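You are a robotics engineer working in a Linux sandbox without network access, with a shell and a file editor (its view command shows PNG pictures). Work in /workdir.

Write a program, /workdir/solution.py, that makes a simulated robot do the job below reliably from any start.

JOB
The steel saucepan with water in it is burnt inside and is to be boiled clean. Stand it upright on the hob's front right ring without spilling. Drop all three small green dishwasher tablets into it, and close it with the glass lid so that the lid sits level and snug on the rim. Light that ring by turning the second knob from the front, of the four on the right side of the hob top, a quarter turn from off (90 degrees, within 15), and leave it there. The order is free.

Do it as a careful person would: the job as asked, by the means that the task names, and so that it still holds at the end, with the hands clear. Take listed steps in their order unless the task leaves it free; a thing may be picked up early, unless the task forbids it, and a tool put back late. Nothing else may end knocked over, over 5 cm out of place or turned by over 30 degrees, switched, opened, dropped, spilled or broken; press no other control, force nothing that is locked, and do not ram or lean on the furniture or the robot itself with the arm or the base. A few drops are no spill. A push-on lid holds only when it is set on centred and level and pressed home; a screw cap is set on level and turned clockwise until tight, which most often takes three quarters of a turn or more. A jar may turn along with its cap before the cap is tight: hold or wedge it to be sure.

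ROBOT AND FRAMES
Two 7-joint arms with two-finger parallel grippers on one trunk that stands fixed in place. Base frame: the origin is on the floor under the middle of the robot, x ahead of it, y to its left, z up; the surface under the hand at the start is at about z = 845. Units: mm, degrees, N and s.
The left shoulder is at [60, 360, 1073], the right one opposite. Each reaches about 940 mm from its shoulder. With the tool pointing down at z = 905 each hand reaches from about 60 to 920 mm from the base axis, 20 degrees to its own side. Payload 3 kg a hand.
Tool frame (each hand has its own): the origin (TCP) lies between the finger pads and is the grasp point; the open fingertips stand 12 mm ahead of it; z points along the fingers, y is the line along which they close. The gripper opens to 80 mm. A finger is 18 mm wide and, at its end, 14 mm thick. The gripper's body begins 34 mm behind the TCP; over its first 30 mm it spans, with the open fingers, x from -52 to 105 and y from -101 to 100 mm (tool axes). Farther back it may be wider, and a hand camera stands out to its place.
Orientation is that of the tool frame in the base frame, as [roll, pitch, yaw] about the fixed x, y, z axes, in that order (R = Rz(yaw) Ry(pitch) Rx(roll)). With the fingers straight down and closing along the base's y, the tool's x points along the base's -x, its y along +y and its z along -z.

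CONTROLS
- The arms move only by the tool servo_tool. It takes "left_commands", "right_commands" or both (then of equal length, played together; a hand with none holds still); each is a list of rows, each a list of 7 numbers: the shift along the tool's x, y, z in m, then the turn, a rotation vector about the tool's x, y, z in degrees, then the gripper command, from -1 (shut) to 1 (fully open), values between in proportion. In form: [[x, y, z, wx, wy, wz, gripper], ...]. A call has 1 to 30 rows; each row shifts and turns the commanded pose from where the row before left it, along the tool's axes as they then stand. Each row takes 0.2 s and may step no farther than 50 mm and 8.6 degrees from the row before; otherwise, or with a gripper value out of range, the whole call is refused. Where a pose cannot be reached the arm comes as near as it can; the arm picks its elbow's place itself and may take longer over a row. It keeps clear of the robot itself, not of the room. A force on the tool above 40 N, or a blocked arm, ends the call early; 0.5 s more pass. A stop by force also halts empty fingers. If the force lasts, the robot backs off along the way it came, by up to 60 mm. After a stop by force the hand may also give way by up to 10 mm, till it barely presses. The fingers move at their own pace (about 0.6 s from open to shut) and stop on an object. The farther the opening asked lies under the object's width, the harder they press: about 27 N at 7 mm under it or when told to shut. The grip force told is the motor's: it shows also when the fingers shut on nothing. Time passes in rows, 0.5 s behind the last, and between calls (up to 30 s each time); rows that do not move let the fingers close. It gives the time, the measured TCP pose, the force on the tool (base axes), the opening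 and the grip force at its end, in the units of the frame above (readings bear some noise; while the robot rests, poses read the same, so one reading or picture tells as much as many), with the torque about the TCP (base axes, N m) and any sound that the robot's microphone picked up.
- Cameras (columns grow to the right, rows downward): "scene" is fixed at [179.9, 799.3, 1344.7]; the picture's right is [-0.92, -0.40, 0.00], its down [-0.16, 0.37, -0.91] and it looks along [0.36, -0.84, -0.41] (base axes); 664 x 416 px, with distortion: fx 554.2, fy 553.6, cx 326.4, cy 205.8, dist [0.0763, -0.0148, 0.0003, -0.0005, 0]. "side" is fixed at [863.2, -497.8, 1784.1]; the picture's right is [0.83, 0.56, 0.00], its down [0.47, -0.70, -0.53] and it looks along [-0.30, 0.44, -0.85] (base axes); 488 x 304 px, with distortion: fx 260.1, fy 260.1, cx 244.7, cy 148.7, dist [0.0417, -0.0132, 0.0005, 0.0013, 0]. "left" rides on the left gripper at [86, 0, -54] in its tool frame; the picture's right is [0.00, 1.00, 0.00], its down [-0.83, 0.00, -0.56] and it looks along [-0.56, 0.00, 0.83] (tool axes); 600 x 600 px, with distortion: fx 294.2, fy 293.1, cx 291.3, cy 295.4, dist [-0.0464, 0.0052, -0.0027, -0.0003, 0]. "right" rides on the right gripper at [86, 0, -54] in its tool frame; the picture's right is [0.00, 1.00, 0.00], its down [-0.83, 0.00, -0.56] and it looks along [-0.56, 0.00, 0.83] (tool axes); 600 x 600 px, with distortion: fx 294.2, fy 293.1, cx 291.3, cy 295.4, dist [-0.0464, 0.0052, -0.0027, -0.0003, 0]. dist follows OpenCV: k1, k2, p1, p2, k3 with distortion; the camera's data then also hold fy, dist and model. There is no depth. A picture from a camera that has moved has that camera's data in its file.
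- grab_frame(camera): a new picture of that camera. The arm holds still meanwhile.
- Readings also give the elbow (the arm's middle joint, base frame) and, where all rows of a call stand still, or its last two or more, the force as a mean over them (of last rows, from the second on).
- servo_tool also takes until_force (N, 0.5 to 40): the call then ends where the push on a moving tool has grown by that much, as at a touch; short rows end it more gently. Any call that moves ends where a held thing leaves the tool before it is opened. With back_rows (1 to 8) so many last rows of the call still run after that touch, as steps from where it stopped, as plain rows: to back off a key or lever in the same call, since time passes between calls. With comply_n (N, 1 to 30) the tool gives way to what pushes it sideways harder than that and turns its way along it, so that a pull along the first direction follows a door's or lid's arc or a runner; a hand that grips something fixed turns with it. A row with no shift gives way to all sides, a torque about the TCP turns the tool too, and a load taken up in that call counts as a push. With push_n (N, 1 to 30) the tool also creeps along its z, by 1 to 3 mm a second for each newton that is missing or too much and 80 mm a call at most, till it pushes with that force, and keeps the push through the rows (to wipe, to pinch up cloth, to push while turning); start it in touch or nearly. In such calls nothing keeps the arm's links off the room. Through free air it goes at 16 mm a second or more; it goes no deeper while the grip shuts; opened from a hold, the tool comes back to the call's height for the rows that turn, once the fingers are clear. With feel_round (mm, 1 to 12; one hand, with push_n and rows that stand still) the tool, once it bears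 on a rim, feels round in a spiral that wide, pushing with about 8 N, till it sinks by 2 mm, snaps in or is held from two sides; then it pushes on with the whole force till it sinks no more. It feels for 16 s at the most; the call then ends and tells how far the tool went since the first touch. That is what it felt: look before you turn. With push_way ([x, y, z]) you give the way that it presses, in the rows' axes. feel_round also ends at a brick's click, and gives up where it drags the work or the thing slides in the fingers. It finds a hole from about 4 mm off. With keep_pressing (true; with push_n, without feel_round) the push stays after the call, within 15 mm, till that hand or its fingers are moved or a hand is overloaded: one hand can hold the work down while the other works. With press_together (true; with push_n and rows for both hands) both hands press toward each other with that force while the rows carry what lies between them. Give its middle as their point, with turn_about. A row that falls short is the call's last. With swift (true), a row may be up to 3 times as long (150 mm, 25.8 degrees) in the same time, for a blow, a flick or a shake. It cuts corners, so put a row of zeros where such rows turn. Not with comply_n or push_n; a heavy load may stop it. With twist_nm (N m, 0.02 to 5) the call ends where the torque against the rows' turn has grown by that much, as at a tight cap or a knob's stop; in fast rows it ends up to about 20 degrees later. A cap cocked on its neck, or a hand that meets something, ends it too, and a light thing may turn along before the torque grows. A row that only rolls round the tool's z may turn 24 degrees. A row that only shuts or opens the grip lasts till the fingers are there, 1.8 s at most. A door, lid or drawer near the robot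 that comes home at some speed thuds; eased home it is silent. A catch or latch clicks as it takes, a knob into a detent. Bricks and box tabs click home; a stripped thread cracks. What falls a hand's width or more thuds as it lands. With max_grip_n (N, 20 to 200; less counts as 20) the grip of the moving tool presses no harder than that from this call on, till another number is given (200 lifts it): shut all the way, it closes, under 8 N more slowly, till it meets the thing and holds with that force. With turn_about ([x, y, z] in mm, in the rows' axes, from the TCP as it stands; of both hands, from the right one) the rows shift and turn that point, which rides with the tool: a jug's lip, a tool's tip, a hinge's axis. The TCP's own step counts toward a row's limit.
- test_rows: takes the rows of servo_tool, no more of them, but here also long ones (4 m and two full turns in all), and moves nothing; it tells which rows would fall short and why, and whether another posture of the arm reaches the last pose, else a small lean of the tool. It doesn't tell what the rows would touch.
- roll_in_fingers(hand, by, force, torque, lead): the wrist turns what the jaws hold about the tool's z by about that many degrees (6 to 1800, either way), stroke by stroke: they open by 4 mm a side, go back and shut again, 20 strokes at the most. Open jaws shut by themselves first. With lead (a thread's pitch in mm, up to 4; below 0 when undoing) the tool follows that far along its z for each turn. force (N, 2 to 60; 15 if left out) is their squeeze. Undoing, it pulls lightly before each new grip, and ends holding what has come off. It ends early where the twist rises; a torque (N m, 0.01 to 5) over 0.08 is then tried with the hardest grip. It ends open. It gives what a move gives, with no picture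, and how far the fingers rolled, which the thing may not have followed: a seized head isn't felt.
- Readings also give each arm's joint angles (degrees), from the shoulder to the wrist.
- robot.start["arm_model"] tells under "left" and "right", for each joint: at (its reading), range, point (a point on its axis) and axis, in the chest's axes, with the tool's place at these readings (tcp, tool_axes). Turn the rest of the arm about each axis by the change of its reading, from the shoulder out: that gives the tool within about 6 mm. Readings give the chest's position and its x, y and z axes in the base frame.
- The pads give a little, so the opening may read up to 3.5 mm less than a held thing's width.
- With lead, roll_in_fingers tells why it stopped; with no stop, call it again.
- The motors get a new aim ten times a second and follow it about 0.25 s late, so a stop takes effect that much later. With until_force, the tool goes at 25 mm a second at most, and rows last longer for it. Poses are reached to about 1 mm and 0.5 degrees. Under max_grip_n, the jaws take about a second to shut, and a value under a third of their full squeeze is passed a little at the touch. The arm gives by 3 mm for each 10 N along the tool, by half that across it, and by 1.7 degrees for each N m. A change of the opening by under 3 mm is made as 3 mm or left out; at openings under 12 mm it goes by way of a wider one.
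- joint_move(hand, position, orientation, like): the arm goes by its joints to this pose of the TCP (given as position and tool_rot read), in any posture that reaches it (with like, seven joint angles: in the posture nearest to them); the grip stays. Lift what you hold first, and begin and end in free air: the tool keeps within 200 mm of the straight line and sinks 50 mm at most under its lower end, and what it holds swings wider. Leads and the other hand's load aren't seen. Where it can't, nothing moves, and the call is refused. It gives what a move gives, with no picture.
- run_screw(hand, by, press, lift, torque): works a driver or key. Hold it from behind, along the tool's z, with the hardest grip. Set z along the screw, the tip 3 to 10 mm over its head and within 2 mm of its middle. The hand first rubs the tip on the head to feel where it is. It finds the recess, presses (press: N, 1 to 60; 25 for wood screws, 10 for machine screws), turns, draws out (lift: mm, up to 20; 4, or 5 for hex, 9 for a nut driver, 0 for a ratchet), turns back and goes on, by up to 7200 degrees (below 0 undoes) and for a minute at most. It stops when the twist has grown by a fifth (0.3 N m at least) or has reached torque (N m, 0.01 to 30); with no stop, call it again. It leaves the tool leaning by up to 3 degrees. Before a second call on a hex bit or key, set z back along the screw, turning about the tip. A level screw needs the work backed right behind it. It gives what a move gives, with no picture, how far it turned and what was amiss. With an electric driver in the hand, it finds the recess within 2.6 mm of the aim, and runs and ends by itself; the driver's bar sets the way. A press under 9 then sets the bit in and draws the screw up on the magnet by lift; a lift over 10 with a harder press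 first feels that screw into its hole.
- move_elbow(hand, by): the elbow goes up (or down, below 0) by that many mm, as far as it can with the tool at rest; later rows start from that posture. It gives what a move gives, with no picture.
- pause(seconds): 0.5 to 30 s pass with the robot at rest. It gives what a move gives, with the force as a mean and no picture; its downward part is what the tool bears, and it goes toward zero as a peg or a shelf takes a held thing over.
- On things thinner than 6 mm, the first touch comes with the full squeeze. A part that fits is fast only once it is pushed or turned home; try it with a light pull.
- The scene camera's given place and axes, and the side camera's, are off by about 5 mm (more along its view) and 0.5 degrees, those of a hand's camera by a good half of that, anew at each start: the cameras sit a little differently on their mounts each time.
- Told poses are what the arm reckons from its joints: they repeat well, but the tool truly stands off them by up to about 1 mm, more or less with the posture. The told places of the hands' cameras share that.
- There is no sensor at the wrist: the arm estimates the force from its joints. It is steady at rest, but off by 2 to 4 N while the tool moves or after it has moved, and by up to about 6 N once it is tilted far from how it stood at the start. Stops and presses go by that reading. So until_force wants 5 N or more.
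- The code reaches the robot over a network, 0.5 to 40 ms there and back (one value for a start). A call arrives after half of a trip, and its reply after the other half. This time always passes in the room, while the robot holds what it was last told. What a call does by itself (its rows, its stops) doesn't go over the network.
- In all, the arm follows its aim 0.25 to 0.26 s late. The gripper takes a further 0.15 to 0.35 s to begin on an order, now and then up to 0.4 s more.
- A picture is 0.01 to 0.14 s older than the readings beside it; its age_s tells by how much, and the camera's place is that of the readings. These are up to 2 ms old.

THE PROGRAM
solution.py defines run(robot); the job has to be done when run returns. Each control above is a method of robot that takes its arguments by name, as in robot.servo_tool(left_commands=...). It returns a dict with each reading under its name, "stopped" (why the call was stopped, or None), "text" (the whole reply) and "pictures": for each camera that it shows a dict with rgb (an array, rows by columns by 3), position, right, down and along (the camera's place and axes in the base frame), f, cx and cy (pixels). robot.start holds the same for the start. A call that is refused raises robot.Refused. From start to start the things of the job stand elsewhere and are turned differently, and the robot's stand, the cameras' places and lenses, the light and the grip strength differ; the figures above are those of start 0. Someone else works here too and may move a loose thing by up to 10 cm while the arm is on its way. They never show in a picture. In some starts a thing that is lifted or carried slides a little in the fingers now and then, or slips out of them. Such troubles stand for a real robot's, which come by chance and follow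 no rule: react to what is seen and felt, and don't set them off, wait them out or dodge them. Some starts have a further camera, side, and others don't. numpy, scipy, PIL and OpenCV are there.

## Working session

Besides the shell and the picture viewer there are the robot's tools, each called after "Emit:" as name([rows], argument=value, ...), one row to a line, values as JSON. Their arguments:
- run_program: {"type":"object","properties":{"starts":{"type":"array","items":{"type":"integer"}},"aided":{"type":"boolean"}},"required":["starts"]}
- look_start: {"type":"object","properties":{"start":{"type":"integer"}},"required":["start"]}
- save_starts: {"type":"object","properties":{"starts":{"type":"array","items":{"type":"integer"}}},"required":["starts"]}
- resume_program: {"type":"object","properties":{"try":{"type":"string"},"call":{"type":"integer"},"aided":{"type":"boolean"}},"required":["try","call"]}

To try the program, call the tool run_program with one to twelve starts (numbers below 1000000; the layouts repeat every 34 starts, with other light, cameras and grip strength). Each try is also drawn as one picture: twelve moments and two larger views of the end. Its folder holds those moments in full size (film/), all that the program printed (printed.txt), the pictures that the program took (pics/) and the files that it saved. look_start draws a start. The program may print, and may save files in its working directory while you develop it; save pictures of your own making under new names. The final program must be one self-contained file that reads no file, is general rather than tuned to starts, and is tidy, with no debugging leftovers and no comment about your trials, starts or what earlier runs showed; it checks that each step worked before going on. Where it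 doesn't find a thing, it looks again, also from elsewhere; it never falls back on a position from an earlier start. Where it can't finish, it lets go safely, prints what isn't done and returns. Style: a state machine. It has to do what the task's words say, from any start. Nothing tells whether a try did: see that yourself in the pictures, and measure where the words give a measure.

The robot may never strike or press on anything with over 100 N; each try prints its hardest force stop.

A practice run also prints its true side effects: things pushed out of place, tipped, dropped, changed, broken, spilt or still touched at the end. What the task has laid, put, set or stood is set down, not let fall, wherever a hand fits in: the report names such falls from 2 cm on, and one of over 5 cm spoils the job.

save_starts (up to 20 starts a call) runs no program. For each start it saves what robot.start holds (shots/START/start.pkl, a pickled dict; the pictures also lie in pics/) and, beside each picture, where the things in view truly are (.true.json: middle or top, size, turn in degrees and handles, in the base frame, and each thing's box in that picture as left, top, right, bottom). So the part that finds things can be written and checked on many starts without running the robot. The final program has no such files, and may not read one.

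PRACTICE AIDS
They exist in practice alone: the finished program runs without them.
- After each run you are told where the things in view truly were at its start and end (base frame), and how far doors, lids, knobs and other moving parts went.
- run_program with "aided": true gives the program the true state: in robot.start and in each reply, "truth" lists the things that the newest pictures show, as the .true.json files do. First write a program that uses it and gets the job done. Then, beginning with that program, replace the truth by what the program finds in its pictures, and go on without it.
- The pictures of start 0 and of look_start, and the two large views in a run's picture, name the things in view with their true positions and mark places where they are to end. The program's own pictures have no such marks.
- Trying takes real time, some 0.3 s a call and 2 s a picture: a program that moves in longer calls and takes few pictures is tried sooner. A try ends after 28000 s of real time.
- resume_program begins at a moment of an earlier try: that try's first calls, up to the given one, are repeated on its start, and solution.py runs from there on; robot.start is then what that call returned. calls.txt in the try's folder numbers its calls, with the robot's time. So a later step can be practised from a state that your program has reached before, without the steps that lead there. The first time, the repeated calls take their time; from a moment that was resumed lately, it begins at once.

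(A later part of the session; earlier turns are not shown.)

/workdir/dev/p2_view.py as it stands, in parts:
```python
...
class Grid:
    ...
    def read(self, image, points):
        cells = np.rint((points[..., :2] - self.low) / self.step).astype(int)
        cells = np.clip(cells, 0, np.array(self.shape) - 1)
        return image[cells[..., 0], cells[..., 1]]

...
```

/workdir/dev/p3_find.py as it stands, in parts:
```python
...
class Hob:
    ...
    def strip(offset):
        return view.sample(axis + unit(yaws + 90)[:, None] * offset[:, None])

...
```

Emit:
run_program(starts=[7,8,36,37,46,48,50,51,52,54,56,57])

```text
start 7: the program ran to its end; ended at 210 s after 101 calls; force stops 0; side effects: none; picture: runs/019_start7/film.png
truly, at the start (base frame, mm): saucepan middle [600.0, -283.0, 894.0], turned -90.0 degrees; front right ring top [593.0, 347.0, 893.0], turned -90.0 degrees; dishwasher tablet middle [473.0, 0.0, 852.0], turned 122.0 degrees; dishwasher tablet middle [448.0, -194.0, 852.0], turned -14.0 degrees; dishwasher tablet middle [397.0, -123.0, 852.0], turned -86.0 degrees; saucepan lid middle [650.0, 29.0, 894.0], turned -90.0 degrees; front right hob knob middle [674.0, 174.0, 864.0], turned to 0.0 degrees (shut 0.0, open 160.0); medium burner cap middle [593.0, 347.0, 878.0], turned -90.0 degrees; kettle lid middle [904.0, -185.0, 982.0], turned 110.0 degrees; front left hob knob middle [593.0, 174.0, 864.0], turned to 0.0 degrees (shut 0.0, open 160.0); mug middle [640.0, -560.0, 892.0], turned -120.0 degrees; stove kettle middle [910.0, -200.0, 957.0], turned 110.0 degrees; pan support middle [712.0, 348.0, 871.0], turned -90.0 degrees
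truly, at the end (base frame, mm): saucepan middle [544.0, 277.0, 942.0], turned -126.0 degrees; front right ring top [593.0, 347.0, 893.0], turned -90.0 degrees; dishwasher tablet middle [572.0, 313.0, 905.0], turned 144.0 degrees; dishwasher tablet middle [578.0, 375.0, 911.0], turned -89.0 degrees; dishwasher tablet middle [633.0, 337.0, 905.0], turned -80.0 degrees; saucepan lid middle [594.0, 344.0, 1009.0], turned -85.0 degrees; front right hob knob middle [674.0, 174.0, 864.0], turned to 89.7 degrees (shut 0.0, open 160.0); large burner cap middle [591.0, 577.0, 878.0], turned -90.0 degrees; mug middle [640.0, -560.0, 892.0], turned -120.0 degrees; medium burner cap middle [593.0, 347.0, 878.0], turned -90.0 degrees; cereal bowl middle [650.0, -730.0, 879.0], turned -90.0 degrees; pan support middle [712.0, 574.0, 871.0], turned -90.0 degrees; oven timer dial middle [419.0, 617.0, 756.0], turned to 0.0 degrees (shut 0.0, open 270.0); oven mode dial middle [419.0, 453.0, 756.0], turned to 0.0 degrees (shut 0.0, open 200.0); oven temperature dial middle [419.0, 386.0, 756.0], turned to 0.0 degrees (shut 0.0, open 260.0)
truly, parts that move: front right hob knob turns from 0 (shut) to 160 (open) degrees: 0 at the start, 0 to 89.7 on the way, 89.7 at the end; front left hob knob turns from 0 (shut) to 160 (open) degrees: 0 at the start, 0 to 0 on the way, 0 at the end; back left hob knob turns from 0 (shut) to 160 (open) degrees: 0 at the start, 0 to 0 on the way, 0 at the end; back right hob knob turns from 0 (shut) to 160 (open) degrees: 0 at the start, 0 to 0 on the way, 0 at the end; oven timer dial turns from 0 (shut) to 270 (open) degrees: 0 at the start, 0 to 0 on the way, 0 at the end; oven mode dial turns from 0 (shut) to 200 (open) degrees: 0 at the start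, 0 to 0 on the way, 0 at the end; oven temperature dial turns from 0 (shut) to 260 (open) degrees: 0 at the start, 0 to 0 on the way, 0 at the end; top drawer slides from 0 (shut) to 475 (open) mm: 0 at the start, 0 to 0 on the way, 0 at the end
The job is done.

start 8: the program ran to its end; ended at 234 s after 112 calls; force stops 0; side effects: none; picture: runs/019_start8/film.png
truly, at the start (base frame, mm): saucepan middle [591.0, -260.0, 894.0], turned 172.0 degrees; front right ring top [643.0, 297.0, 893.0], turned -90.0 degrees; dishwasher tablet middle [495.0, 31.0, 852.0], turned 42.0 degrees; dishwasher tablet middle [551.0, -96.0, 852.0], turned 60.0 degrees; dishwasher tablet middle [475.0, -85.0, 852.0], turned 50.0 degrees; saucepan lid middle [700.0, -21.0, 894.0], turned -90.0 degrees; front right hob knob middle [724.0, 124.0, 864.0], turned to 0.0 degrees (shut 0.0, open 160.0); front left hob knob middle [643.0, 124.0, 864.0], turned to 0.0 degrees (shut 0.0, open 160.0); medium burner cap middle [643.0, 297.0, 878.0], turned -90.0 degrees; pan support middle [762.0, 298.0, 871.0], turned -90.0 degrees; steel trivet middle [701.0, -21.0, 855.0], turned -90.0 degrees; back left hob knob middle [804.0, 124.0, 864.0], turned to 0.0 degrees (shut 0.0, open 160.0)
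truly, at the end (base frame, mm): saucepan middle [591.0, 227.0, 942.0], turned -124.0 degrees; front right ring top [643.0, 297.0, 893.0], turned -90.0 degrees; dishwasher tablet middle [615.0, 277.0, 905.0], turned 148.0 degrees; dishwasher tablet middle [626.0, 340.0, 905.0], turned 70.0 degrees; dishwasher tablet middle [685.0, 319.0, 905.0], turned 77.0 degrees; saucepan lid middle [637.0, 296.0, 1009.0], turned -90.0 degrees; front right hob knob middle [724.0, 124.0, 864.0], turned to 90.5 degrees (shut 0.0, open 160.0); large burner cap middle [641.0, 527.0, 878.0], turned -90.0 degrees; mug middle [690.0, -610.0, 892.0], turned -120.0 degrees; oven timer dial middle [469.0, 567.0, 756.0], turned to 0.0 degrees (shut 0.0, open 270.0); medium burner cap middle [643.0, 297.0, 878.0], turned -90.0 degrees; pan support middle [762.0, 525.0, 871.0], turned -90.0 degrees
truly, parts that move: front right hob knob turns from 0 (shut) to 160 (open) degrees: 0 at the start, 0 to 90.6 on the way, 90.5 at the end; front left hob knob turns from 0 (shut) to 160 (open) degrees: 0 at the start, 0 to 0 on the way, 0 at the end; back left hob knob turns from 0 (shut) to 160 (open) degrees: 0 at the start, 0 to 0 on the way, 0 at the end; oven temperature dial turns from 0 (shut) to 260 (open) degrees: 0 at the start, 0 to 0 on the way, 0 at the end; back right hob knob turns from 0 (shut) to 160 (open) degrees: 0 at the start, 0 to 0 on the way, 0 at the end; oven timer dial turns from 0 (shut) to 270 (open) degrees: 0 at the start, 0 to 0 on the way, 0 at the end; oven mode dial turns from 0 (shut) to 200 (open) degrees: 0 at the start, 0 to 0 on the way, 0 at the end; ignition button slides from 0 (shut) to 3 (open) mm: -0 at the start, -0 to -0 on the way, -0 at the end
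The job is done.

start 36: the program ran to its end; ended at 223 s after 103 calls; force stops 0; side effects: none; picture: runs/019_start36/film.png
truly, at the start (base frame, mm): saucepan middle [454.0, -314.0, 894.0], turned -85.0 degrees; front right ring top [593.0, 347.0, 893.0], turned -90.0 degrees; dishwasher tablet middle [515.0, -29.0, 852.0], turned -40.0 degrees; dishwasher tablet middle [672.0, -131.0, 852.0], turned 171.0 degrees; dishwasher tablet middle [358.0, -98.0, 852.0], turned 41.0 degrees; saucepan lid middle [650.0, 29.0, 894.0], turned -90.0 degrees; front right hob knob middle [674.0, 174.0, 864.0], turned to 0.0 degrees (shut 0.0, open 160.0); front left hob knob middle [593.0, 174.0, 864.0], turned to 0.0 degrees (shut 0.0, open 160.0); back left hob knob middle [754.0, 174.0, 864.0], turned to 0.0 degrees (shut 0.0, open 160.0); medium burner cap middle [593.0, 347.0, 878.0], turned -90.0 degrees; pan support middle [712.0, 348.0, 871.0], turned -90.0 degrees; steel trivet middle [651.0, 29.0, 855.0], turned -90.0 degrees; back right hob knob middle [834.0, 174.0, 864.0], turned to 0.0 degrees (shut 0.0, open 160.0); small burner cap middle [834.0, 351.0, 878.0], turned -90.0 degrees; ignition button middle [900.0, 174.0, 859.0], slid to -0.0 (shut 0.0, open 3.0); tablet tub middle [815.0, 10.0, 855.0], turned -90.0 degrees
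truly, at the end (base frame, mm): saucepan middle [544.0, 274.0, 942.0], turned -125.0 degrees; front right ring top [593.0, 347.0, 893.0], turned -90.0 degrees; dishwasher tablet middle [625.0, 337.0, 905.0], turned -94.0 degrees; dishwasher tablet middle [572.0, 311.0, 905.0], turned 139.0 degrees; dishwasher tablet middle [574.0, 370.0, 905.0], turned 37.0 degrees; saucepan lid middle [591.0, 342.0, 1009.0], turned -90.0 degrees; front right hob knob middle [674.0, 174.0, 864.0], turned to 89.2 degrees (shut 0.0, open 160.0); large burner cap middle [591.0, 577.0, 878.0], turned -90.0 degrees; mug middle [640.0, -560.0, 892.0], turned -120.0 degrees; medium burner cap middle [593.0, 347.0, 878.0], turned -90.0 degrees; cereal bowl middle [650.0, -730.0, 879.0], turned -90.0 degrees; pan support middle [712.0, 575.0, 871.0], turned -90.0 degrees; oven temperature dial middle [419.0, 386.0, 756.0], turned to 0.0 degrees (shut 0.0, open 260.0)
truly, parts that move: front right hob knob turns from 0 (shut) to 160 (open) degrees: 0 at the start, 0 to 89.4 on the way, 89.2 at the end; front left hob knob turns from 0 (shut) to 160 (open) degrees: 0 at the start, 0 to 0 on the way, 0 at the end; back left hob knob turns from 0 (shut) to 160 (open) degrees: 0 at the start, 0 to 0 on the way, 0 at the end; back right hob knob turns from 0 (shut) to 160 (open) degrees: 0 at the start, 0 to 0 on the way, 0 at the end; ignition button slides from 0 (shut) to 3 (open) mm: -0 at the start, -0 to -0 on the way, -0 at the end; oven temperature dial turns from 0 (shut) to 260 (open) degrees: 0 at the start, 0 to 0 on the way, 0 at the end; top drawer slides from 0 (shut) to 475 (open) mm: 0 at the start, 0 to 0 on the way, 0 at the end; second drawer slides from 0 (shut) to 475 (open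) mm: 0 at the start, 0 to 0 on the way, 0 at the end
The job is done.

start 37: the program ran to its end; ended at 218 s after 101 calls; force stops 0; side effects: none; picture: runs/019_start37/film.png
truly, at the start (base frame, mm): saucepan middle [550.0, -333.0, 894.0], turned -90.0 degrees; front right ring top [543.0, 297.0, 893.0], turned -90.0 degrees; dishwasher tablet middle [361.0, -128.0, 852.0], turned -179.0 degrees; dishwasher tablet middle [310.0, -174.0, 852.0], turned -118.0 degrees; dishwasher tablet middle [293.0, -260.0, 852.0], turned -164.0 degrees; saucepan lid middle [600.0, -21.0, 894.0], turned -90.0 degrees; front right hob knob middle [624.0, 124.0, 864.0], turned to 0.0 degrees (shut 0.0, open 160.0); front left hob knob middle [543.0, 124.0, 864.0], turned to 0.0 degrees (shut 0.0, open 160.0); back left hob knob middle [704.0, 124.0, 864.0], turned to 0.0 degrees (shut 0.0, open 160.0); medium burner cap middle [543.0, 297.0, 878.0], turned -90.0 degrees; pan support middle [662.0, 298.0, 871.0], turned -90.0 degrees; steel trivet middle [601.0, -21.0, 855.0], turned -90.0 degrees; back right hob knob middle [784.0, 124.0, 864.0], turned to 0.0 degrees (shut 0.0, open 160.0); hood visor middle [723.0, 369.0, 1523.0], slid to 0.0 (shut 0.0, open 140.0); small burner cap middle [784.0, 301.0, 878.0], turned -90.0 degrees; ignition button middle [850.0, 124.0, 859.0], slid to -0.0 (shut 0.0, open 3.0)
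truly, at the end (base frame, mm): saucepan middle [497.0, 225.0, 942.0], turned -125.0 degrees; front right ring top [543.0, 297.0, 893.0], turned -90.0 degrees; dishwasher tablet middle [531.0, 322.0, 905.0], turned -165.0 degrees; dishwasher tablet middle [584.0, 309.0, 905.0], turned 179.0 degrees; dishwasher tablet middle [524.0, 263.0, 911.0], turned -93.0 degrees; saucepan lid middle [545.0, 293.0, 1009.0], turned -90.0 degrees; front right hob knob middle [624.0, 124.0, 864.0], turned to 89.0 degrees (shut 0.0, open 160.0); large burner cap middle [541.0, 527.0, 878.0], turned -90.0 degrees; mug middle [590.0, -610.0, 892.0], turned -120.0 degrees; pan support middle [662.0, 525.0, 871.0], turned -90.0 degrees; medium burner cap middle [543.0, 297.0, 878.0], turned -90.0 degrees; cereal bowl middle [600.0, -780.0, 879.0], turned -90.0 degrees
truly, parts that move: front right hob knob turns from 0 (shut) to 160 (open) degrees: 0 at the start, 0 to 89 on the way, 89 at the end; front left hob knob turns from 0 (shut) to 160 (open) degrees: 0 at the start, 0 to 0 on the way, 0 at the end; back left hob knob turns from 0 (shut) to 160 (open) degrees: 0 at the start, 0 to 0 on the way, 0 at the end; back right hob knob turns from 0 (shut) to 160 (open) degrees: 0 at the start, 0 to 0 on the way, 0 at the end; hood visor slides from 0 (shut) to 140 (open) mm: 0 at the start, 0 to 0 on the way, 0 at the end; ignition button slides from 0 (shut) to 3 (open) mm: -0 at the start, -0 to -0 on the way, -0 at the end; top drawer slides from 0 (shut) to 475 (open) mm: 0 at the start, 0 to 0 on the way, 0 at the end; second drawer slides from 0 (shut) to 475 (open) mm: 0 at the start, 0 to 0 on the way, 0 at the end
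The job is done.

start 46: the program ran to its end; ended at 261 s after 115 calls; force stops 0; side effects: none; picture: runs/019_start46/film.png
truly, at the start (base frame, mm): saucepan middle [526.0, -363.0, 894.0], turned 90.0 degrees; front right ring top [593.0, 247.0, 893.0], turned -90.0 degrees; dishwasher tablet middle [397.0, -222.0, 852.0], turned 143.0 degrees; dishwasher tablet middle [441.0, -32.0, 852.0], turned 86.0 degrees; dishwasher tablet middle [402.0, -340.0, 852.0], turned -11.0 degrees; saucepan lid middle [650.0, -71.0, 894.0], turned -90.0 degrees; front right hob knob middle [674.0, 74.0, 864.0], turned to 0.0 degrees (shut 0.0, open 160.0); front left hob knob middle [593.0, 74.0, 864.0], turned to 0.0 degrees (shut 0.0, open 160.0); mug middle [640.0, -660.0, 892.0], turned -120.0 degrees; kettle lid middle [904.0, -284.0, 982.0], turned 110.0 degrees; medium burner cap middle [593.0, 247.0, 878.0], turned -90.0 degrees; steel trivet middle [651.0, -71.0, 855.0], turned -90.0 degrees; stove kettle middle [910.0, -300.0, 957.0], turned 110.0 degrees
truly, at the end (base frame, mm): saucepan middle [544.0, 180.0, 942.0], turned -125.0 degrees; front right ring top [593.0, 247.0, 893.0], turned -90.0 degrees; dishwasher tablet middle [642.0, 260.0, 905.0], turned 165.0 degrees; dishwasher tablet middle [573.0, 240.0, 905.0], turned 140.0 degrees; dishwasher tablet middle [594.0, 296.0, 905.0], turned 110.0 degrees; saucepan lid middle [592.0, 248.0, 1009.0], turned -86.0 degrees; front right hob knob middle [674.0, 74.0, 864.0], turned to 89.7 degrees (shut 0.0, open 160.0); large burner cap middle [591.0, 477.0, 878.0], turned -90.0 degrees; mug middle [640.0, -660.0, 892.0], turned -120.0 degrees; pan support middle [712.0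, 475.0, 871.0], turned -90.0 degrees; oven timer dial middle [419.0, 517.0, 756.0], turned to 0.0 degrees (shut 0.0, open 270.0); medium burner cap middle [593.0, 247.0, 878.0], turned -90.0 degrees
truly, parts that move: front right hob knob turns from 0 (shut) to 160 (open) degrees: 0 at the start, 0 to 89.7 on the way, 89.7 at the end; front left hob knob turns from 0 (shut) to 160 (open) degrees: 0 at the start, 0 to 0 on the way, 0 at the end; back left hob knob turns from 0 (shut) to 160 (open) degrees: 0 at the start, 0 to 0 on the way, 0 at the end; back right hob knob turns from 0 (shut) to 160 (open) degrees: 0 at the start, 0 to 0 on the way, 0 at the end; oven timer dial turns from 0 (shut) to 270 (open) degrees: 0 at the start, 0 to 0 on the way, 0 at the end; top drawer slides from 0 (shut) to 475 (open) mm: 0 at the start, 0 to 0 on the way, 0 at the end; oven temperature dial turns from 0 (shut) to 260 (open) degrees: 0 at the start, 0 to 0 on the way, 0 at the end; oven mode dial turns from 0 (shut) to 200 (open) degrees: 0 at the start, 0 to 0 on the way, 0 at the end
The job is done.

start 48: the program ran to its end; ended at 245 s after 113 calls; force stops 0; side effects: none; picture: runs/019_start48/film.png
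truly, at the start (base frame, mm): saucepan middle [507.0, -387.0, 894.0], turned -2.0 degrees; front right ring top [593.0, 297.0, 893.0], turned -90.0 degrees; dishwasher tablet middle [511.0, -132.0, 852.0], turned 80.0 degrees; dishwasher tablet middle [547.0, -246.0, 852.0], turned -114.0 degrees; dishwasher tablet middle [695.0, -190.0, 852.0], turned 99.0 degrees; saucepan lid middle [650.0, -21.0, 894.0], turned -90.0 degrees; front right hob knob middle [674.0, 124.0, 864.0], turned to 0.0 degrees (shut 0.0, open 160.0); front left hob knob middle [593.0, 124.0, 864.0], turned to 0.0 degrees (shut 0.0, open 160.0); mug middle [640.0, -610.0, 892.0], turned -120.0 degrees; steel trivet middle [651.0, -21.0, 855.0], turned -90.0 degrees; back left hob knob middle [754.0, 124.0, 864.0], turned to 0.0 degrees (shut 0.0, open 160.0); medium burner cap middle [593.0, 297.0, 878.0], turned -90.0 degrees
truly, at the end (base frame, mm): saucepan middle [542.0, 227.0, 942.0], turned -126.0 degrees; front right ring top [593.0, 297.0, 893.0], turned -90.0 degrees; dishwasher tablet middle [640.0, 298.0, 905.0], turned -12.0 degrees; dishwasher tablet middle [591.0, 319.0, 905.0], turned 112.0 degrees; dishwasher tablet middle [581.0, 279.0, 905.0], turned 56.0 degrees; saucepan lid middle [592.0, 294.0, 1009.0], turned -90.0 degrees; front right hob knob middle [674.0, 124.0, 864.0], turned to 88.9 degrees (shut 0.0, open 160.0); large burner cap middle [591.0, 527.0, 878.0], turned -90.0 degrees; mug middle [640.0, -610.0, 892.0], turned -120.0 degrees; pan support middle [712.0, 525.0, 871.0], turned -90.0 degrees; medium burner cap middle [593.0, 297.0, 878.0], turned -90.0 degrees; cereal bowl middle [650.0, -780.0, 879.0], turned -90.0 degrees
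truly, parts that move: front right hob knob turns from 0 (shut) to 160 (open) degrees: 0 at the start, 0 to 88.9 on the way, 88.9 at the end; front left hob knob turns from 0 (shut) to 160 (open) degrees: 0 at the start, 0 to 0 on the way, 0 at the end; back left hob knob turns from 0 (shut) to 160 (open) degrees: 0 at the start, 0 to 0 on the way, 0 at the end; back right hob knob turns from 0 (shut) to 160 (open) degrees: 0 at the start, 0 to 0 on the way, 0 at the end; ignition button slides from 0 (shut) to 3 (open) mm: -0 at the start, -0 to -0 on the way, -0 at the end; top drawer slides from 0 (shut) to 475 (open) mm: 0 at the start, 0 to 0 on the way, 0 at the end; second drawer slides from 0 (shut) to 475 (open) mm: 0 at the start, 0 to 0 on the way, 0 at the end
The job is done.

start 50: the program ran to its end; ended at 231 s after 112 calls; force stops 0; side effects: none; picture: runs/019_start50/film.png
truly, at the start (base frame, mm): saucepan middle [564.0, -388.0, 894.0], turned -172.0 degrees; front right ring top [643.0, 247.0, 893.0], turned -90.0 degrees; dishwasher tablet middle [483.0, -22.0, 852.0], turned 63.0 degrees; dishwasher tablet middle [423.0, -213.0, 852.0], turned 61.0 degrees; dishwasher tablet middle [555.0, -141.0, 852.0], turned -170.0 degrees; saucepan lid middle [700.0, -71.0, 894.0], turned -90.0 degrees; front right hob knob middle [724.0, 74.0, 864.0], turned to 0.0 degrees (shut 0.0, open 160.0); medium burner cap middle [643.0, 247.0, 878.0], turned -90.0 degrees; front left hob knob middle [643.0, 74.0, 864.0], turned to 0.0 degrees (shut 0.0, open 160.0); pan support middle [762.0, 248.0, 871.0], turned -90.0 degrees; back left hob knob middle [804.0, 74.0, 864.0], turned to 0.0 degrees (shut 0.0, open 160.0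); small burner cap middle [884.0, 251.0, 878.0], turned -90.0 degrees; steel trivet middle [701.0, -71.0, 855.0], turned -90.0 degrees; back right hob knob middle [884.0, 74.0, 864.0], turned to 0.0 degrees (shut 0.0, open 160.0); large burner cap middle [641.0, 477.0, 878.0], turned -90.0 degrees; mug middle [690.0, -660.0, 892.0], turned -120.0 degrees
truly, at the end (base frame, mm): saucepan middle [591.0, 177.0, 942.0], turned -125.0 degrees; front right ring top [643.0, 247.0, 893.0], turned -90.0 degrees; dishwasher tablet middle [624.0, 218.0, 905.0], turned 140.0 degrees; dishwasher tablet middle [685.0, 250.0, 905.0], turned 84.0 degrees; dishwasher tablet middle [628.0, 297.0, 905.0], turned -58.0 degrees; saucepan lid middle [639.0, 245.0, 1009.0], turned -90.0 degrees; front right hob knob middle [724.0, 74.0, 864.0], turned to 88.4 degrees (shut 0.0, open 160.0); large burner cap middle [641.0, 477.0, 878.0], turned -90.0 degrees; mug middle [690.0, -660.0, 892.0], turned -120.0 degrees; oven timer dial middle [469.0, 517.0, 756.0], turned to 0.0 degrees (shut 0.0, open 270.0); pan support middle [762.0, 475.0, 871.0], turned -90.0 degrees
truly, parts that move: front right hob knob turns from 0 (shut) to 160 (open) degrees: 0 at the start, 0 to 88.4 on the way, 88.4 at the end; front left hob knob turns from 0 (shut) to 160 (open) degrees: 0 at the start, 0 to 0 on the way, 0 at the end; back left hob knob turns from 0 (shut) to 160 (open) degrees: 0 at the start, 0 to 0 on the way, 0 at the end; back right hob knob turns from 0 (shut) to 160 (open) degrees: 0 at the start, 0 to 0 on the way, 0 at the end; oven temperature dial turns from 0 (shut) to 260 (open) degrees: 0 at the start, 0 to 0 on the way, 0 at the end; oven mode dial turns from 0 (shut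) to 200 (open) degrees: 0 at the start, 0 to 0 on the way, 0 at the end; oven timer dial turns from 0 (shut) to 270 (open) degrees: 0 at the start, 0 to 0 on the way, 0 at the end; top drawer slides from 0 (shut) to 475 (open) mm: 0 at the start, 0 to 0 on the way, 0 at the end
The job is done.

start 51: the program ran to its end; ended at 234 s after 112 calls; force stops 0; side effects: none; picture: runs/019_start51/film.png
truly, at the start (base frame, mm): saucepan middle [575.0, -249.0, 894.0], turned -180.0 degrees; front right ring top [643.0, 347.0, 893.0], turned -90.0 degrees; dishwasher tablet middle [485.0, 18.0, 852.0], turned -21.0 degrees; dishwasher tablet middle [531.0, -87.0, 852.0], turned -66.0 degrees; dishwasher tablet middle [472.0, -91.0, 852.0], turned -92.0 degrees; saucepan lid middle [700.0, 29.0, 894.0], turned -90.0 degrees; front right hob knob middle [724.0, 174.0, 864.0], turned to 0.0 degrees (shut 0.0, open 160.0); medium burner cap middle [643.0, 347.0, 878.0], turned -90.0 degrees; front left hob knob middle [643.0, 174.0, 864.0], turned to 0.0 degrees (shut 0.0, open 160.0); pan support middle [762.0, 348.0, 871.0], turned -90.0 degrees; back left hob knob middle [804.0, 174.0, 864.0], turned to 0.0 degrees (shut 0.0, open 160.0); steel trivet middle [701.0, 29.0, 855.0], turned -90.0 degrees
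truly, at the end (base frame, mm): saucepan middle [592.0, 275.0, 942.0], turned -125.0 degrees; front right ring top [643.0, 347.0, 893.0], turned -90.0 degrees; dishwasher tablet middle [640.0, 307.0, 905.0], turned -77.0 degrees; dishwasher tablet middle [626.0, 403.0, 905.0], turned 114.0 degrees; dishwasher tablet middle [686.0, 347.0, 905.0], turned -95.0 degrees; saucepan lid middle [641.0, 343.0, 1009.0], turned -90.0 degrees; front right hob knob middle [724.0, 174.0, 864.0], turned to 88.9 degrees (shut 0.0, open 160.0); large burner cap middle [641.0, 577.0, 878.0], turned -90.0 degrees; mug middle [690.0, -560.0, 892.0], turned -120.0 degrees; medium burner cap middle [643.0, 347.0, 878.0], turned -90.0 degrees; cereal bowl middle [700.0, -730.0, 879.0], turned -90.0 degrees; pan support middle [762.0, 574.0, 871.0], turned -90.0 degrees
truly, parts that move: front right hob knob turns from 0 (shut) to 160 (open) degrees: 0 at the start, 0 to 88.9 on the way, 88.9 at the end; front left hob knob turns from 0 (shut) to 160 (open) degrees: 0 at the start, 0 to 0 on the way, 0 at the end; back left hob knob turns from 0 (shut) to 160 (open) degrees: 0 at the start, 0 to 0 on the way, 0 at the end; back right hob knob turns from 0 (shut) to 160 (open) degrees: 0 at the start, 0 to 0 on the way, 0 at the end; oven mode dial turns from 0 (shut) to 200 (open) degrees: 0 at the start, 0 to 0 on the way, 0 at the end; oven temperature dial turns from 0 (shut) to 260 (open) degrees: 0 at the start, 0 to 0 on the way, 0 at the end; ignition button slides from 0 (shut) to 3 (open) mm: -0 at the start, -0 to -0 on the way, -0 at the end
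The job is done.

start 52: the program ran to its end; ended at 219 s after 101 calls; force stops 0; side effects: none; picture: runs/019_start52/film.png
truly, at the start (base frame, mm): saucepan middle [630.0, -333.0, 894.0], turned -87.0 degrees; front right ring top [643.0, 297.0, 893.0], turned -90.0 degrees; dishwasher tablet middle [499.0, 53.0, 852.0], turned -120.0 degrees; dishwasher tablet middle [480.0, -242.0, 852.0], turned 156.0 degrees; dishwasher tablet middle [531.0, -6.0, 852.0], turned 68.0 degrees; saucepan lid middle [700.0, -21.0, 894.0], turned -90.0 degrees; front right hob knob middle [724.0, 124.0, 864.0], turned to 0.0 degrees (shut 0.0, open 160.0); medium burner cap middle [643.0, 297.0, 878.0], turned -90.0 degrees; front left hob knob middle [643.0, 124.0, 864.0], turned to 0.0 degrees (shut 0.0, open 160.0); pan support middle [762.0, 298.0, 871.0], turned -90.0 degrees; steel trivet middle [701.0, -21.0, 855.0], turned -90.0 degrees; back left hob knob middle [804.0, 124.0, 864.0], turned to 0.0 degrees (shut 0.0, open 160.0)
truly, at the end (base frame, mm): saucepan middle [590.0, 229.0, 942.0], turned -126.0 degrees; front right ring top [643.0, 297.0, 893.0], turned -90.0 degrees; dishwasher tablet middle [597.0, 278.0, 905.0], turned -74.0 degrees; dishwasher tablet middle [620.0, 341.0, 905.0], turned 104.0 degrees; dishwasher tablet middle [680.0, 312.0, 905.0], turned 91.0 degrees; saucepan lid middle [639.0, 295.0, 1009.0], turned -90.0 degrees; front right hob knob middle [724.0, 124.0, 864.0], turned to 89.5 degrees (shut 0.0, open 160.0); large burner cap middle [641.0, 527.0, 878.0], turned -90.0 degrees; mug middle [690.0, -610.0, 892.0], turned -120.0 degrees; medium burner cap middle [643.0, 297.0, 878.0], turned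 -90.0 degrees; pan support middle [762.0, 525.0, 871.0], turned -90.0 degrees
truly, parts that move: front right hob knob turns from 0 (shut) to 160 (open) degrees: 0 at the start, 0 to 89.5 on the way, 89.5 at the end; front left hob knob turns from 0 (shut) to 160 (open) degrees: 0 at the start, 0 to 0 on the way, 0 at the end; back left hob knob turns from 0 (shut) to 160 (open) degrees: 0 at the start, 0 to 0 on the way, 0 at the end; oven temperature dial turns from 0 (shut) to 260 (open) degrees: 0 at the start, 0 to 0 on the way, 0 at the end; back right hob knob turns from 0 (shut) to 160 (open) degrees: 0 at the start, 0 to 0 on the way, 0 at the end; oven mode dial turns from 0 (shut) to 200 (open) degrees: 0 at the start, 0 to 0 on the way, 0 at the end; top drawer slides from 0 (shut) to 475 (open) mm: 0 at the start, 0 to 0 on the way, 0 at the end; second drawer slides from 0 (shut) to 475 (open) mm: 0 at the start, 0 to 0 on the way, 0 at the end
The job is done.

start 54: the program ran to its end; ended at 216 s after 101 calls; force stops 0; side effects: none; picture: runs/019_start54/film.png
truly, at the start (base frame, mm): saucepan middle [600.0, -333.0, 894.0], turned -90.0 degrees; front right ring top [593.0, 297.0, 893.0], turned -90.0 degrees; dishwasher tablet middle [427.0, 143.0, 852.0], turned 80.0 degrees; dishwasher tablet middle [414.0, -267.0, 852.0], turned 34.0 degrees; dishwasher tablet middle [402.0, -206.0, 852.0], turned 134.0 degrees; saucepan lid middle [650.0, -21.0, 894.0], turned -90.0 degrees; front right hob knob middle [674.0, 124.0, 864.0], turned to 0.0 degrees (shut 0.0, open 160.0); front left hob knob middle [593.0, 124.0, 864.0], turned to 0.0 degrees (shut 0.0, open 160.0); medium burner cap middle [593.0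, 297.0, 878.0], turned -90.0 degrees; pan support middle [712.0, 298.0, 871.0], turned -90.0 degrees; back left hob knob middle [754.0, 124.0, 864.0], turned to 0.0 degrees (shut 0.0, open 160.0); steel trivet middle [651.0, -21.0, 855.0], turned -90.0 degrees
truly, at the end (base frame, mm): saucepan middle [542.0, 226.0, 942.0], turned -125.0 degrees; front right ring top [593.0, 297.0, 893.0], turned -90.0 degrees; dishwasher tablet middle [566.0, 270.0, 905.0], turned 7.0 degrees; dishwasher tablet middle [585.0, 314.0, 905.0], turned -50.0 degrees; dishwasher tablet middle [624.0, 293.0, 905.0], turned 174.0 degrees; saucepan lid middle [591.0, 294.0, 1009.0], turned -90.0 degrees; front right hob knob middle [674.0, 124.0, 864.0], turned to 89.3 degrees (shut 0.0, open 160.0); large burner cap middle [591.0, 527.0, 878.0], turned -90.0 degrees; mug middle [640.0, -610.0, 892.0], turned -120.0 degrees; pan support middle [712.0, 525.0, 871.0], turned -90.0 degrees; medium burner cap middle [593.0, 297.0, 878.0], turned -90.0 degrees; oven timer dial middle [419.0, 567.0, 756.0], turned to 0.0 degrees (shut 0.0, open 270.0); cereal bowl middle [650.0, -780.0, 879.0], turned -90.0 degrees; oven mode dial middle [419.0, 403.0, 756.0], turned to 0.0 degrees (shut 0.0, open 200.0)
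truly, parts that move: front right hob knob turns from 0 (shut) to 160 (open) degrees: 0 at the start, 0 to 89.3 on the way, 89.3 at the end; front left hob knob turns from 0 (shut) to 160 (open) degrees: 0 at the start, 0 to 0 on the way, 0 at the end; back left hob knob turns from 0 (shut) to 160 (open) degrees: 0 at the start, 0 to 0 on the way, 0 at the end; back right hob knob turns from 0 (shut) to 160 (open) degrees: 0 at the start, 0 to 0 on the way, 0 at the end; ignition button slides from 0 (shut) to 3 (open) mm: -0 at the start, -0 to -0 on the way, -0 at the end; oven timer dial turns from 0 (shut) to 270 (open) degrees: 0 at the start, 0 to 0 on the way, 0 at the end; oven mode dial turns from 0 (shut) to 200 (open) degrees: 0 at the start, 0 to 0 on the way, 0 at the end; oven temperature dial turns from 0 (shut) to 260 (open) degrees: 0 at the start, 0 to 0 on the way, 0 at the end
The job is done.

start 56: the program ran to its end; ended at 210 s after 101 calls; force stops 0; side effects: none; picture: runs/019_start56/film.png
truly, at the start (base frame, mm): saucepan middle [600.0, -333.0, 894.0], turned -90.0 degrees; front right ring top [593.0, 297.0, 893.0], turned -90.0 degrees; dishwasher tablet middle [513.0, -126.0, 852.0], turned -122.0 degrees; dishwasher tablet middle [382.0, -205.0, 852.0], turned 125.0 degrees; dishwasher tablet middle [434.0, -244.0, 852.0], turned -171.0 degrees; saucepan lid middle [650.0, -21.0, 894.0], turned -90.0 degrees; front right hob knob middle [674.0, 124.0, 864.0], turned to 0.0 degrees (shut 0.0, open 160.0); front left hob knob middle [593.0, 124.0, 864.0], turned to 0.0 degrees (shut 0.0, open 160.0); medium burner cap middle [593.0, 297.0, 878.0], turned -90.0 degrees; back left hob knob middle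 [754.0, 124.0, 864.0], turned to 0.0 degrees (shut 0.0, open 160.0); steel trivet middle [651.0, -21.0, 855.0], turned -90.0 degrees; pan support middle [712.0, 298.0, 871.0], turned -90.0 degrees; back right hob knob middle [834.0, 124.0, 864.0], turned to 0.0 degrees (shut 0.0, open 160.0); small burner cap middle [834.0, 301.0, 878.0], turned -90.0 degrees; mug middle [640.0, -610.0, 892.0], turned -120.0 degrees; kettle lid middle [904.0, -234.0, 982.0], turned 110.0 degrees
truly, at the end (base frame, mm): saucepan middle [541.0, 226.0, 942.0], turned -125.0 degrees; front right ring top [593.0, 297.0, 893.0], turned -90.0 degrees; dishwasher tablet middle [566.0, 342.0, 905.0], turned -148.0 degrees; dishwasher tablet middle [575.0, 266.0, 905.0], turned 51.0 degrees; dishwasher tablet middle [611.0, 295.0, 905.0], turned 167.0 degrees; saucepan lid middle [590.0, 294.0, 1009.0], turned -87.0 degrees; front right hob knob middle [674.0, 124.0, 864.0], turned to 89.9 degrees (shut 0.0, open 160.0); large burner cap middle [591.0, 527.0, 878.0], turned -90.0 degrees; mug middle [640.0, -610.0, 892.0], turned -120.0 degrees; pan support middle [712.0, 525.0, 871.0], turned -90.0 degrees; medium burner cap middle [593.0, 297.0, 878.0], turned -90.0 degrees; oven timer dial middle [419.0, 567.0, 756.0], turned to 0.0 degrees (shut 0.0, open 270.0); cereal bowl middle [650.0, -780.0, 879.0], turned -90.0 degrees; oven mode dial middle [419.0, 403.0, 756.0], turned to 0.0 degrees (shut 0.0, open 200.0)
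truly, parts that move: front right hob knob turns from 0 (shut) to 160 (open) degrees: 0 at the start, 0 to 89.9 on the way, 89.9 at the end; front left hob knob turns from 0 (shut) to 160 (open) degrees: 0 at the start, 0 to 0 on the way, 0 at the end; back left hob knob turns from 0 (shut) to 160 (open) degrees: 0 at the start, 0 to 0 on the way, 0 at the end; back right hob knob turns from 0 (shut) to 160 (open) degrees: 0 at the start, 0 to 0 on the way, 0 at the end; ignition button slides from 0 (shut) to 3 (open) mm: -0 at the start, -0 to -0 on the way, -0 at the end; oven timer dial turns from 0 (shut) to 270 (open) degrees: 0 at the start, 0 to 0 on the way, 0 at the end; oven mode dial turns from 0 (shut) to 200 (open) degrees: 0 at the start, 0 to 0 on the way, 0 at the end; top drawer slides from 0 (shut) to 475 (open) mm: 0 at the start, 0 to 0 on the way, 0 at the end
The job is done.

start 57: the program ran to its end; ended at 240 s after 112 calls; force stops 0; side effects: none; picture: runs/019_start57/film.png
truly, at the start (base frame, mm): saucepan middle [599.0, -243.0, 894.0], turned 179.0 degrees; front right ring top [643.0, 347.0, 893.0], turned -90.0 degrees; dishwasher tablet middle [485.0, 123.0, 852.0], turned 115.0 degrees; dishwasher tablet middle [575.0, -106.0, 852.0], turned -121.0 degrees; dishwasher tablet middle [481.0, -119.0, 852.0], turned -75.0 degrees; saucepan lid middle [700.0, 29.0, 894.0], turned -90.0 degrees; front right hob knob middle [724.0, 174.0, 864.0], turned to 0.0 degrees (shut 0.0, open 160.0); medium burner cap middle [643.0, 347.0, 878.0], turned -90.0 degrees; front left hob knob middle [643.0, 174.0, 864.0], turned to 0.0 degrees (shut 0.0, open 160.0); pan support middle [762.0, 348.0, 871.0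], turned -90.0 degrees; steel trivet middle [701.0, 29.0, 855.0], turned -90.0 degrees; back left hob knob middle [804.0, 174.0, 864.0], turned to 0.0 degrees (shut 0.0, open 160.0); oven temperature dial middle [469.0, 386.0, 756.0], turned to 0.0 degrees (shut 0.0, open 260.0)
truly, at the end (base frame, mm): saucepan middle [590.0, 271.0, 942.0], turned -124.0 degrees; front right ring top [643.0, 347.0, 893.0], turned -90.0 degrees; dishwasher tablet middle [616.0, 323.0, 905.0], turned 143.0 degrees; dishwasher tablet middle [634.0, 384.0, 905.0], turned 28.0 degrees; dishwasher tablet middle [673.0, 349.0, 905.0], turned -7.0 degrees; saucepan lid middle [636.0, 341.0, 1009.0], turned -84.0 degrees; front right hob knob middle [724.0, 174.0, 864.0], turned to 89.5 degrees (shut 0.0, open 160.0); large burner cap middle [641.0, 577.0, 878.0], turned -90.0 degrees; mug middle [690.0, -560.0, 892.0], turned -120.0 degrees; medium burner cap middle [643.0, 347.0, 878.0], turned -90.0 degrees; cereal bowl middle [700.0, -730.0, 879.0], turned -90.0 degrees; pan support middle [762.0, 574.0, 871.0], turned -90.0 degrees
truly, parts that move: front right hob knob turns from 0 (shut) to 160 (open) degrees: 0 at the start, 0 to 89.5 on the way, 89.5 at the end; front left hob knob turns from 0 (shut) to 160 (open) degrees: 0 at the start, 0 to 0 on the way, 0 at the end; back left hob knob turns from 0 (shut) to 160 (open) degrees: 0 at the start, 0 to 0 on the way, 0 at the end; oven temperature dial turns from 0 (shut) to 260 (open) degrees: 0 at the start, 0 to 0 on the way, 0 at the end; back right hob knob turns from 0 (shut) to 160 (open) degrees: 0 at the start, 0 to 0 on the way, 0 at the end; oven mode dial turns from 0 (shut) to 200 (open) degrees: 0 at the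 start, 0 to 0 on the way, 0 at the end; ignition button slides from 0 (shut) to 3 (open) mm: -0 at the start, -0 to -0 on the way, -0 at the end
The job is done.
```

```bash
cd /workdir; cat > dev/st.py <<'E'
import sys,re,glob
ab={'survey':'S','fetch_tablet':'t','drop_tablet':'d','check_tablets':'C','look_at_pan':'.','slide_pan':'SL','light_ring':'K','turn_knob':'','carry_pan':'P','check_pan':'p','fetch_lid':'L','place_lid':'l','check_lid':'c','finish':'F','free_hands':'','recover':'!R'}
for d in sorted(sum((glob.glob(f'/workdir/runs/{p}*') for p in sys.argv[1:]),[])):
    log=open(d+'/log.txt').read().split('\n')
    print(d.split('/')[-1].ljust(14),' '.join(filter(None,(ab.get(l.split()[1],l.split()[1]) for l in log if l.startswith('==')))),
      '| in',[int(l.split()[-1]) for l in log if 'count_in_pan' in l],'| rim',[l.split(',')[-1].strip(' ]') if 'None' not in l else None for l in log if 'find_rim' in l].__str__().replace("'",''))
    for l in log:
        if 'TROUBLE' in l or ('heard' in l and 'click' not in l): print('      ',l[:200])
E
python3 dev/st.py 019; grep -h "find_band" runs/019*/log.txt | cut -c1-120; cat runs/019_start7/log.txt | sed -n '/== carry_pan/,/== fetch_lid/p' | cut -c1-170
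```

```text
019_start36    S t d t d t d C . K P . p L l c F | in [0, 3] | rim [0.46, 0.57, 0.43, 0.8, 0.88, 0.91, 0.69]
019_start37    S t d t d t d C . K P . p L l c F | in [0, 3] | rim [0.47, 0.46, 0.48, 0.83, 0.78, 0.82, 0.76]
019_start46    S t d t d t d C . SL . . K P . p L l c F | in [0, 4] | rim [0.39, 0.5, 0.57, 0.88, 0.82, 0.81, 0.84, 0.81, 0.6]
019_start48    S t d t d t d C . SL . . K P . p L l c F | in [0, 3] | rim [0.42, 0.55, 0.49, 0.73, 0.87, 0.79, 0.78, 0.81, 0.68]
019_start50    S t d t d t d C . SL . . K P . p L l c F | in [0, 3] | rim [0.51, 0.42, 0.57, 0.91, 0.9, 0.9, 0.91, 0.85, 0.8]
019_start51    S t d t d t d C . SL . . K P . p L l c F | in [0, 3] | rim [0.51, 0.6, 0.53, 0.87, 0.85, 0.9, 0.92, 0.88, 0.63]
019_start52    S t d t d t d C . K P . p L l c F | in [0, 3] | rim [0.38, 0.48, 0.42, 0.87, 0.71, 0.88, 0.62]
019_start54    S t d t d t d C . K P . p L l c F | in [0, 3] | rim [0.43, 0.46, 0.42, 0.74, 0.72, 0.8, 0.61]
019_start56    S t d t d t d C . K P . p L l c F | in [0, 3] | rim [0.43, 0.53, 0.44, 0.78, 0.75, 0.82, 0.62]
019_start57    S t d t d t d C . SL . . K P . p L l c F | in [0, 3] | rim [0.48, 0.58, 0.51, 0.9, 0.8, 0.84, 0.9, 0.85, 0.57]
019_start7     S t d t d t d C . K P . p L l c F | in [0, 3] | rim [0.44, 0.53, 0.49, 0.84, 0.74, 0.77, 0.69]
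019_start8     S t d t d t d C . SL . . K P . p L l c F | in [0, 4] | rim [0.53, 0.45, 0.55, 0.85, 0.89, 0.92, 0.86, 0.83, 0.72]
     find_band [650.9  30.  876.8] rel [ -2.1  -2.  -43.2] [ 0.  -0.1] 0.92
     find_band [ 582.7  384.8 1087.2] rel [  0.9   0.5 -42.9] [-0.   0.1] 0.49
     find_band [592.6 343.4 991.2] rel [  1.3   1.3 -43.2] [0.  1.2] 0.62
     find_band [601.5 -20.7 876.7] rel [ -2.   -2.7 -43.3] [-0.1 -0.2] 0.92
     find_band [ 537.5  336.3 1088.9] rel [  0.8   0.7 -42.9] [-0.1  0.3] 0.51
     find_band [546.2 293.9 990.8] rel [  0.8   0.9 -43.1] [-0.3  0.8] 0.63
     find_band [650.5 -71.7 876.4] rel [  1.    0.8 -43.6] [ 0.  -0.1] 0.95
     find_band [ 585.6  293.3 1084.1] rel [  2.5   0.4 -46.7] [-2.2 -0.9] 0.57
     find_band [593.  248.  990.7] rel [  0.8  -0.3 -46.5] [-0.2  0.4] 0.67
     find_band [650.9 -20.3 877. ] rel [  0.   -0.9 -43. ] [ 0.1 -0.1] 0.93
     find_band [ 582.3  338.9 1087.6] rel [  1.1   1.  -43.5] [-0.   0.1] 0.56
     find_band [593.6 295.  991.4] rel [  1.6   0.4 -43.3] [0.3 0.2] 0.69
     find_band [700.4 -71.7 876. ] rel [  1.4   2.8 -44. ] [ 0.1 -0.1] 0.93
     find_band [ 626.2  285.8 1089. ] rel [  0.1  -0.7 -43.3] [0.  0.4] 0.56
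     find_band [638.6 244.7 990.3] rel [ -0.2  -0.7 -43.4] [ 0.  -0.4] 0.73
     find_band [700.5  29.9 876.5] rel [  2.    0.9 -43.5] [ 0.1 -0.1] 0.93
     find_band [ 629.   386.9 1088.8] rel [  0.8   0.2 -43.1] [ 0.1 -0. ] 0.54
     find_band [641.5 344.3 990.8] rel [  0.9   0.7 -43. ] [-0.2  0.4] 0.68
     find_band [699.7 -19.2 877. ] rel [  0.9   0.6 -43. ] [-0.1 -0.2] 0.95
     find_band [ 626.7  341.6 1087.1] rel [  0.1  -0.  -43.2] [-0.  -0.3] 0.53
     find_band [639.3 297.3 991.9] rel [  0.1  -0.  -43.5] [-0.4  0.5] 0.63
     find_band [651.6 -18.4 874.6] rel [  2.6  -0.9 -45.4] [-0.2 -0.2] 0.95
     find_band [ 581.3  341.5 1089.8] rel [  0.7   1.  -41.6] [-0.3 -0.1] 0.5
     find_band [591.3 296.1 990.4] rel [  1.    0.6 -44.5] [-0.6 -0.5] 0.6
     find_band [650.7 -20.5 876.7] rel [  2.7   0.5 -43.3] [ 0.  -0.1] 0.95
     find_band [ 580.1  339.2 1088. ] rel [  0.8   0.4 -43.3] [-0.  -0.3] 0.53
     find_band [590.7 294.8 991. ] rel [  0.4   0.7 -46.6] [-0.2  0.8] 0.65
     find_band [700.4  27.6 878.5] rel [  3.3   1.7 -41.5] [-0. -0.] 0.96
     find_band [ 625.4  388.1 1084.8] rel [ -0.9   3.7 -46. ] [0.3 1.2] 0.57
     find_band [636.8 340.4 991.4] rel [ -0.8   5.6 -46.3] [0.2 0.4] 0.72
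     find_band [650.3  27.5 875.6] rel [  1.4  -2.7 -44.4] [-0.  -0.1] 0.93
     find_band [ 582.   388.3 1082.7] rel [  0.    2.4 -48.3] [ 0.9 -1.9] 0.61
     find_band [595.4 343.7 989.6] rel [  1.    1.1 -48.5] [-0.2  1.3] 0.73
     find_band [699.7 -21.3 876.1] rel [  2.1   0.2 -43.9] [0.1 0.1] 0.95
     find_band [ 626.8  340.1 1088.6] rel [ -0.3  -0.  -43.2] [0.1 0.3] 0.54
     find_band [636.9 296.2 990.1] rel [ -0.4   0.2 -43.1] [ 0.  -0.2] 0.62
== carry_pan 135.7
  67 l n13 t139.0 [439.1, 549.6, 1173.7] [-179.9, 0.1, -179.9] F [-0.3, 1.2, 1.9] gap 80.0 ez 1394 
== look_at_pan 139.0
  68 r n12 t142.2 [601.1, -244.9, 1154.3] [179.9, -9.8, -90.5] F [-3.6, -0.8, 0.7] gap 79.6 ez 1389 
  69 pic right
     find_rim [ 601.2 -198.6  938. ] [88.27, 0.74]
     Pan(rim=array([ 601.2, -198.6,  938. ]), yaw=np.float64(-90.5))
  70 r n6 t144.6 [599.1, -389.0, 973.1] [179.8, 0.1, -90.5] F [-2.0, -0.1, 3.3] gap 55.7 ez 1379 
  71 r n5 t146.9 [600.0, -388.7, 927.1] [179.8, 0.0, -90.5] F [-2.3, -1.0, 1.3] gap 55.7 ez 1369 
  72 l n17 t151.0 [602.5, -118.0, 967.6] [-179.9, 19.9, 179.5] F [-0.7, 0.0, 0.9] gap 40.1 ez 1296 
  73 l n5 t153.3 [602.0, -116.7, 921.6] [-179.9, 19.9, 179.4] F [-0.3, 0.7, 1.7] gap 40.1 ez 1280 
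  74 l n1 t154.7 [601.4, -117.3, 922.1] [-179.4, 19.9, 179.1] F [-3.1, 0.9, 1.3] gap 5.3 ez 1281 
  75 r n1 t156.0 [599.9, -388.5, 927.9] [179.8, 0.0, -90.5] F [-1.8, 0.5, 1.1] gap 23.8 ez 1369 
  76 l n5 t157.5 [602.3, -117.2, 941.9] [-179.4, 19.9, 179.1] F [0.1, 2.3, -3.8] gap 5.5 ez 1288 
  76 r n5 t157.5 [599.9, -388.3, 947.9] [179.8, 0.1, -90.6] F [-2.0, -1.8, -5.2] gap 23.8 ez 1374 
  77 l n30 t164.0 [629.0, 229.7, 1021.0] [-179.4, 19.9, 156.3] F [-0.2, 1.6, -3.4] gap 5.5 ez 1386 
  77 r n30 t164.0 [519.9, -18.8, 1028.6] [-180.0, 0.1, -113.4] F [-1.7, -2.3, -3.6] gap 23.8 ez 1377 
  78 l n15 t167.7 [640.4, 409.3, 993.3] [-180.0, 20.0, 143.9] F [1.3, 2.0, -4.2] gap 5.3 ez 1379 
  78 r n15 t167.7 [480.4, 189.7, 1001.8] [180.0, -0.1, -126.0] F [-2.4, -2.4, -4.0] gap 23.9 ez 1308 
  79 l n9 t169.8 [641.5, 409.2, 973.5] [180.0, 20.1, 143.9] F [0.2, 2.6, -3.6] gap 5.3 ez 1374 stopped in row 8 (right hand): the force on the tool changed by as much as 
  79 r n9 t169.8 [482.2, 189.4, 981.5] [179.9, -0.1, -125.9] F [-1.9, -0.9, -1.9] gap 23.8 ez 1303 stopped in row 8 (right hand): the force on the tool changed by as much
  80 l n1 t170.9 [640.6, 408.8, 974.4] [180.0, 20.1, 144.0] F [0.0, 0.7, 1.5] gap 39.3 ez 1374 
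  81 r n1 t172.4 [481.3, 190.7, 983.0] [179.8, -0.1, -126.0] F [-1.1, -0.4, 0.6] gap 55.9 ez 1303 
  82 l n3 t173.6 [641.2, 408.9, 1084.1] [180.0, 20.0, 144.1] F [0.4, 1.1, 1.8] gap 39.3 ez 1391 
  82 r n3 t173.6 [481.9, 189.3, 1091.2] [179.8, 0.0, -126.0] F [-0.6, -0.9, 1.8] gap 55.9 ez 1319 
== check_pan 173.6
  83 r n17 t177.7 [439.6, -550.0, 1171.5] [179.7, 0.0, -179.9] F [-1.9, -0.8, 0.0] gap 55.9 ez 1389 
  84 l n8 t179.8 [609.2, 284.8, 1120.8] [179.8, -20.0, 105.2] F [-1.8, 0.1, -0.1] gap 79.4 ez 1380 
  85 pic left
     find_rim [594.3 343.2 986. ] [88.15, 0.77]
== fetch_lid 179.8
```

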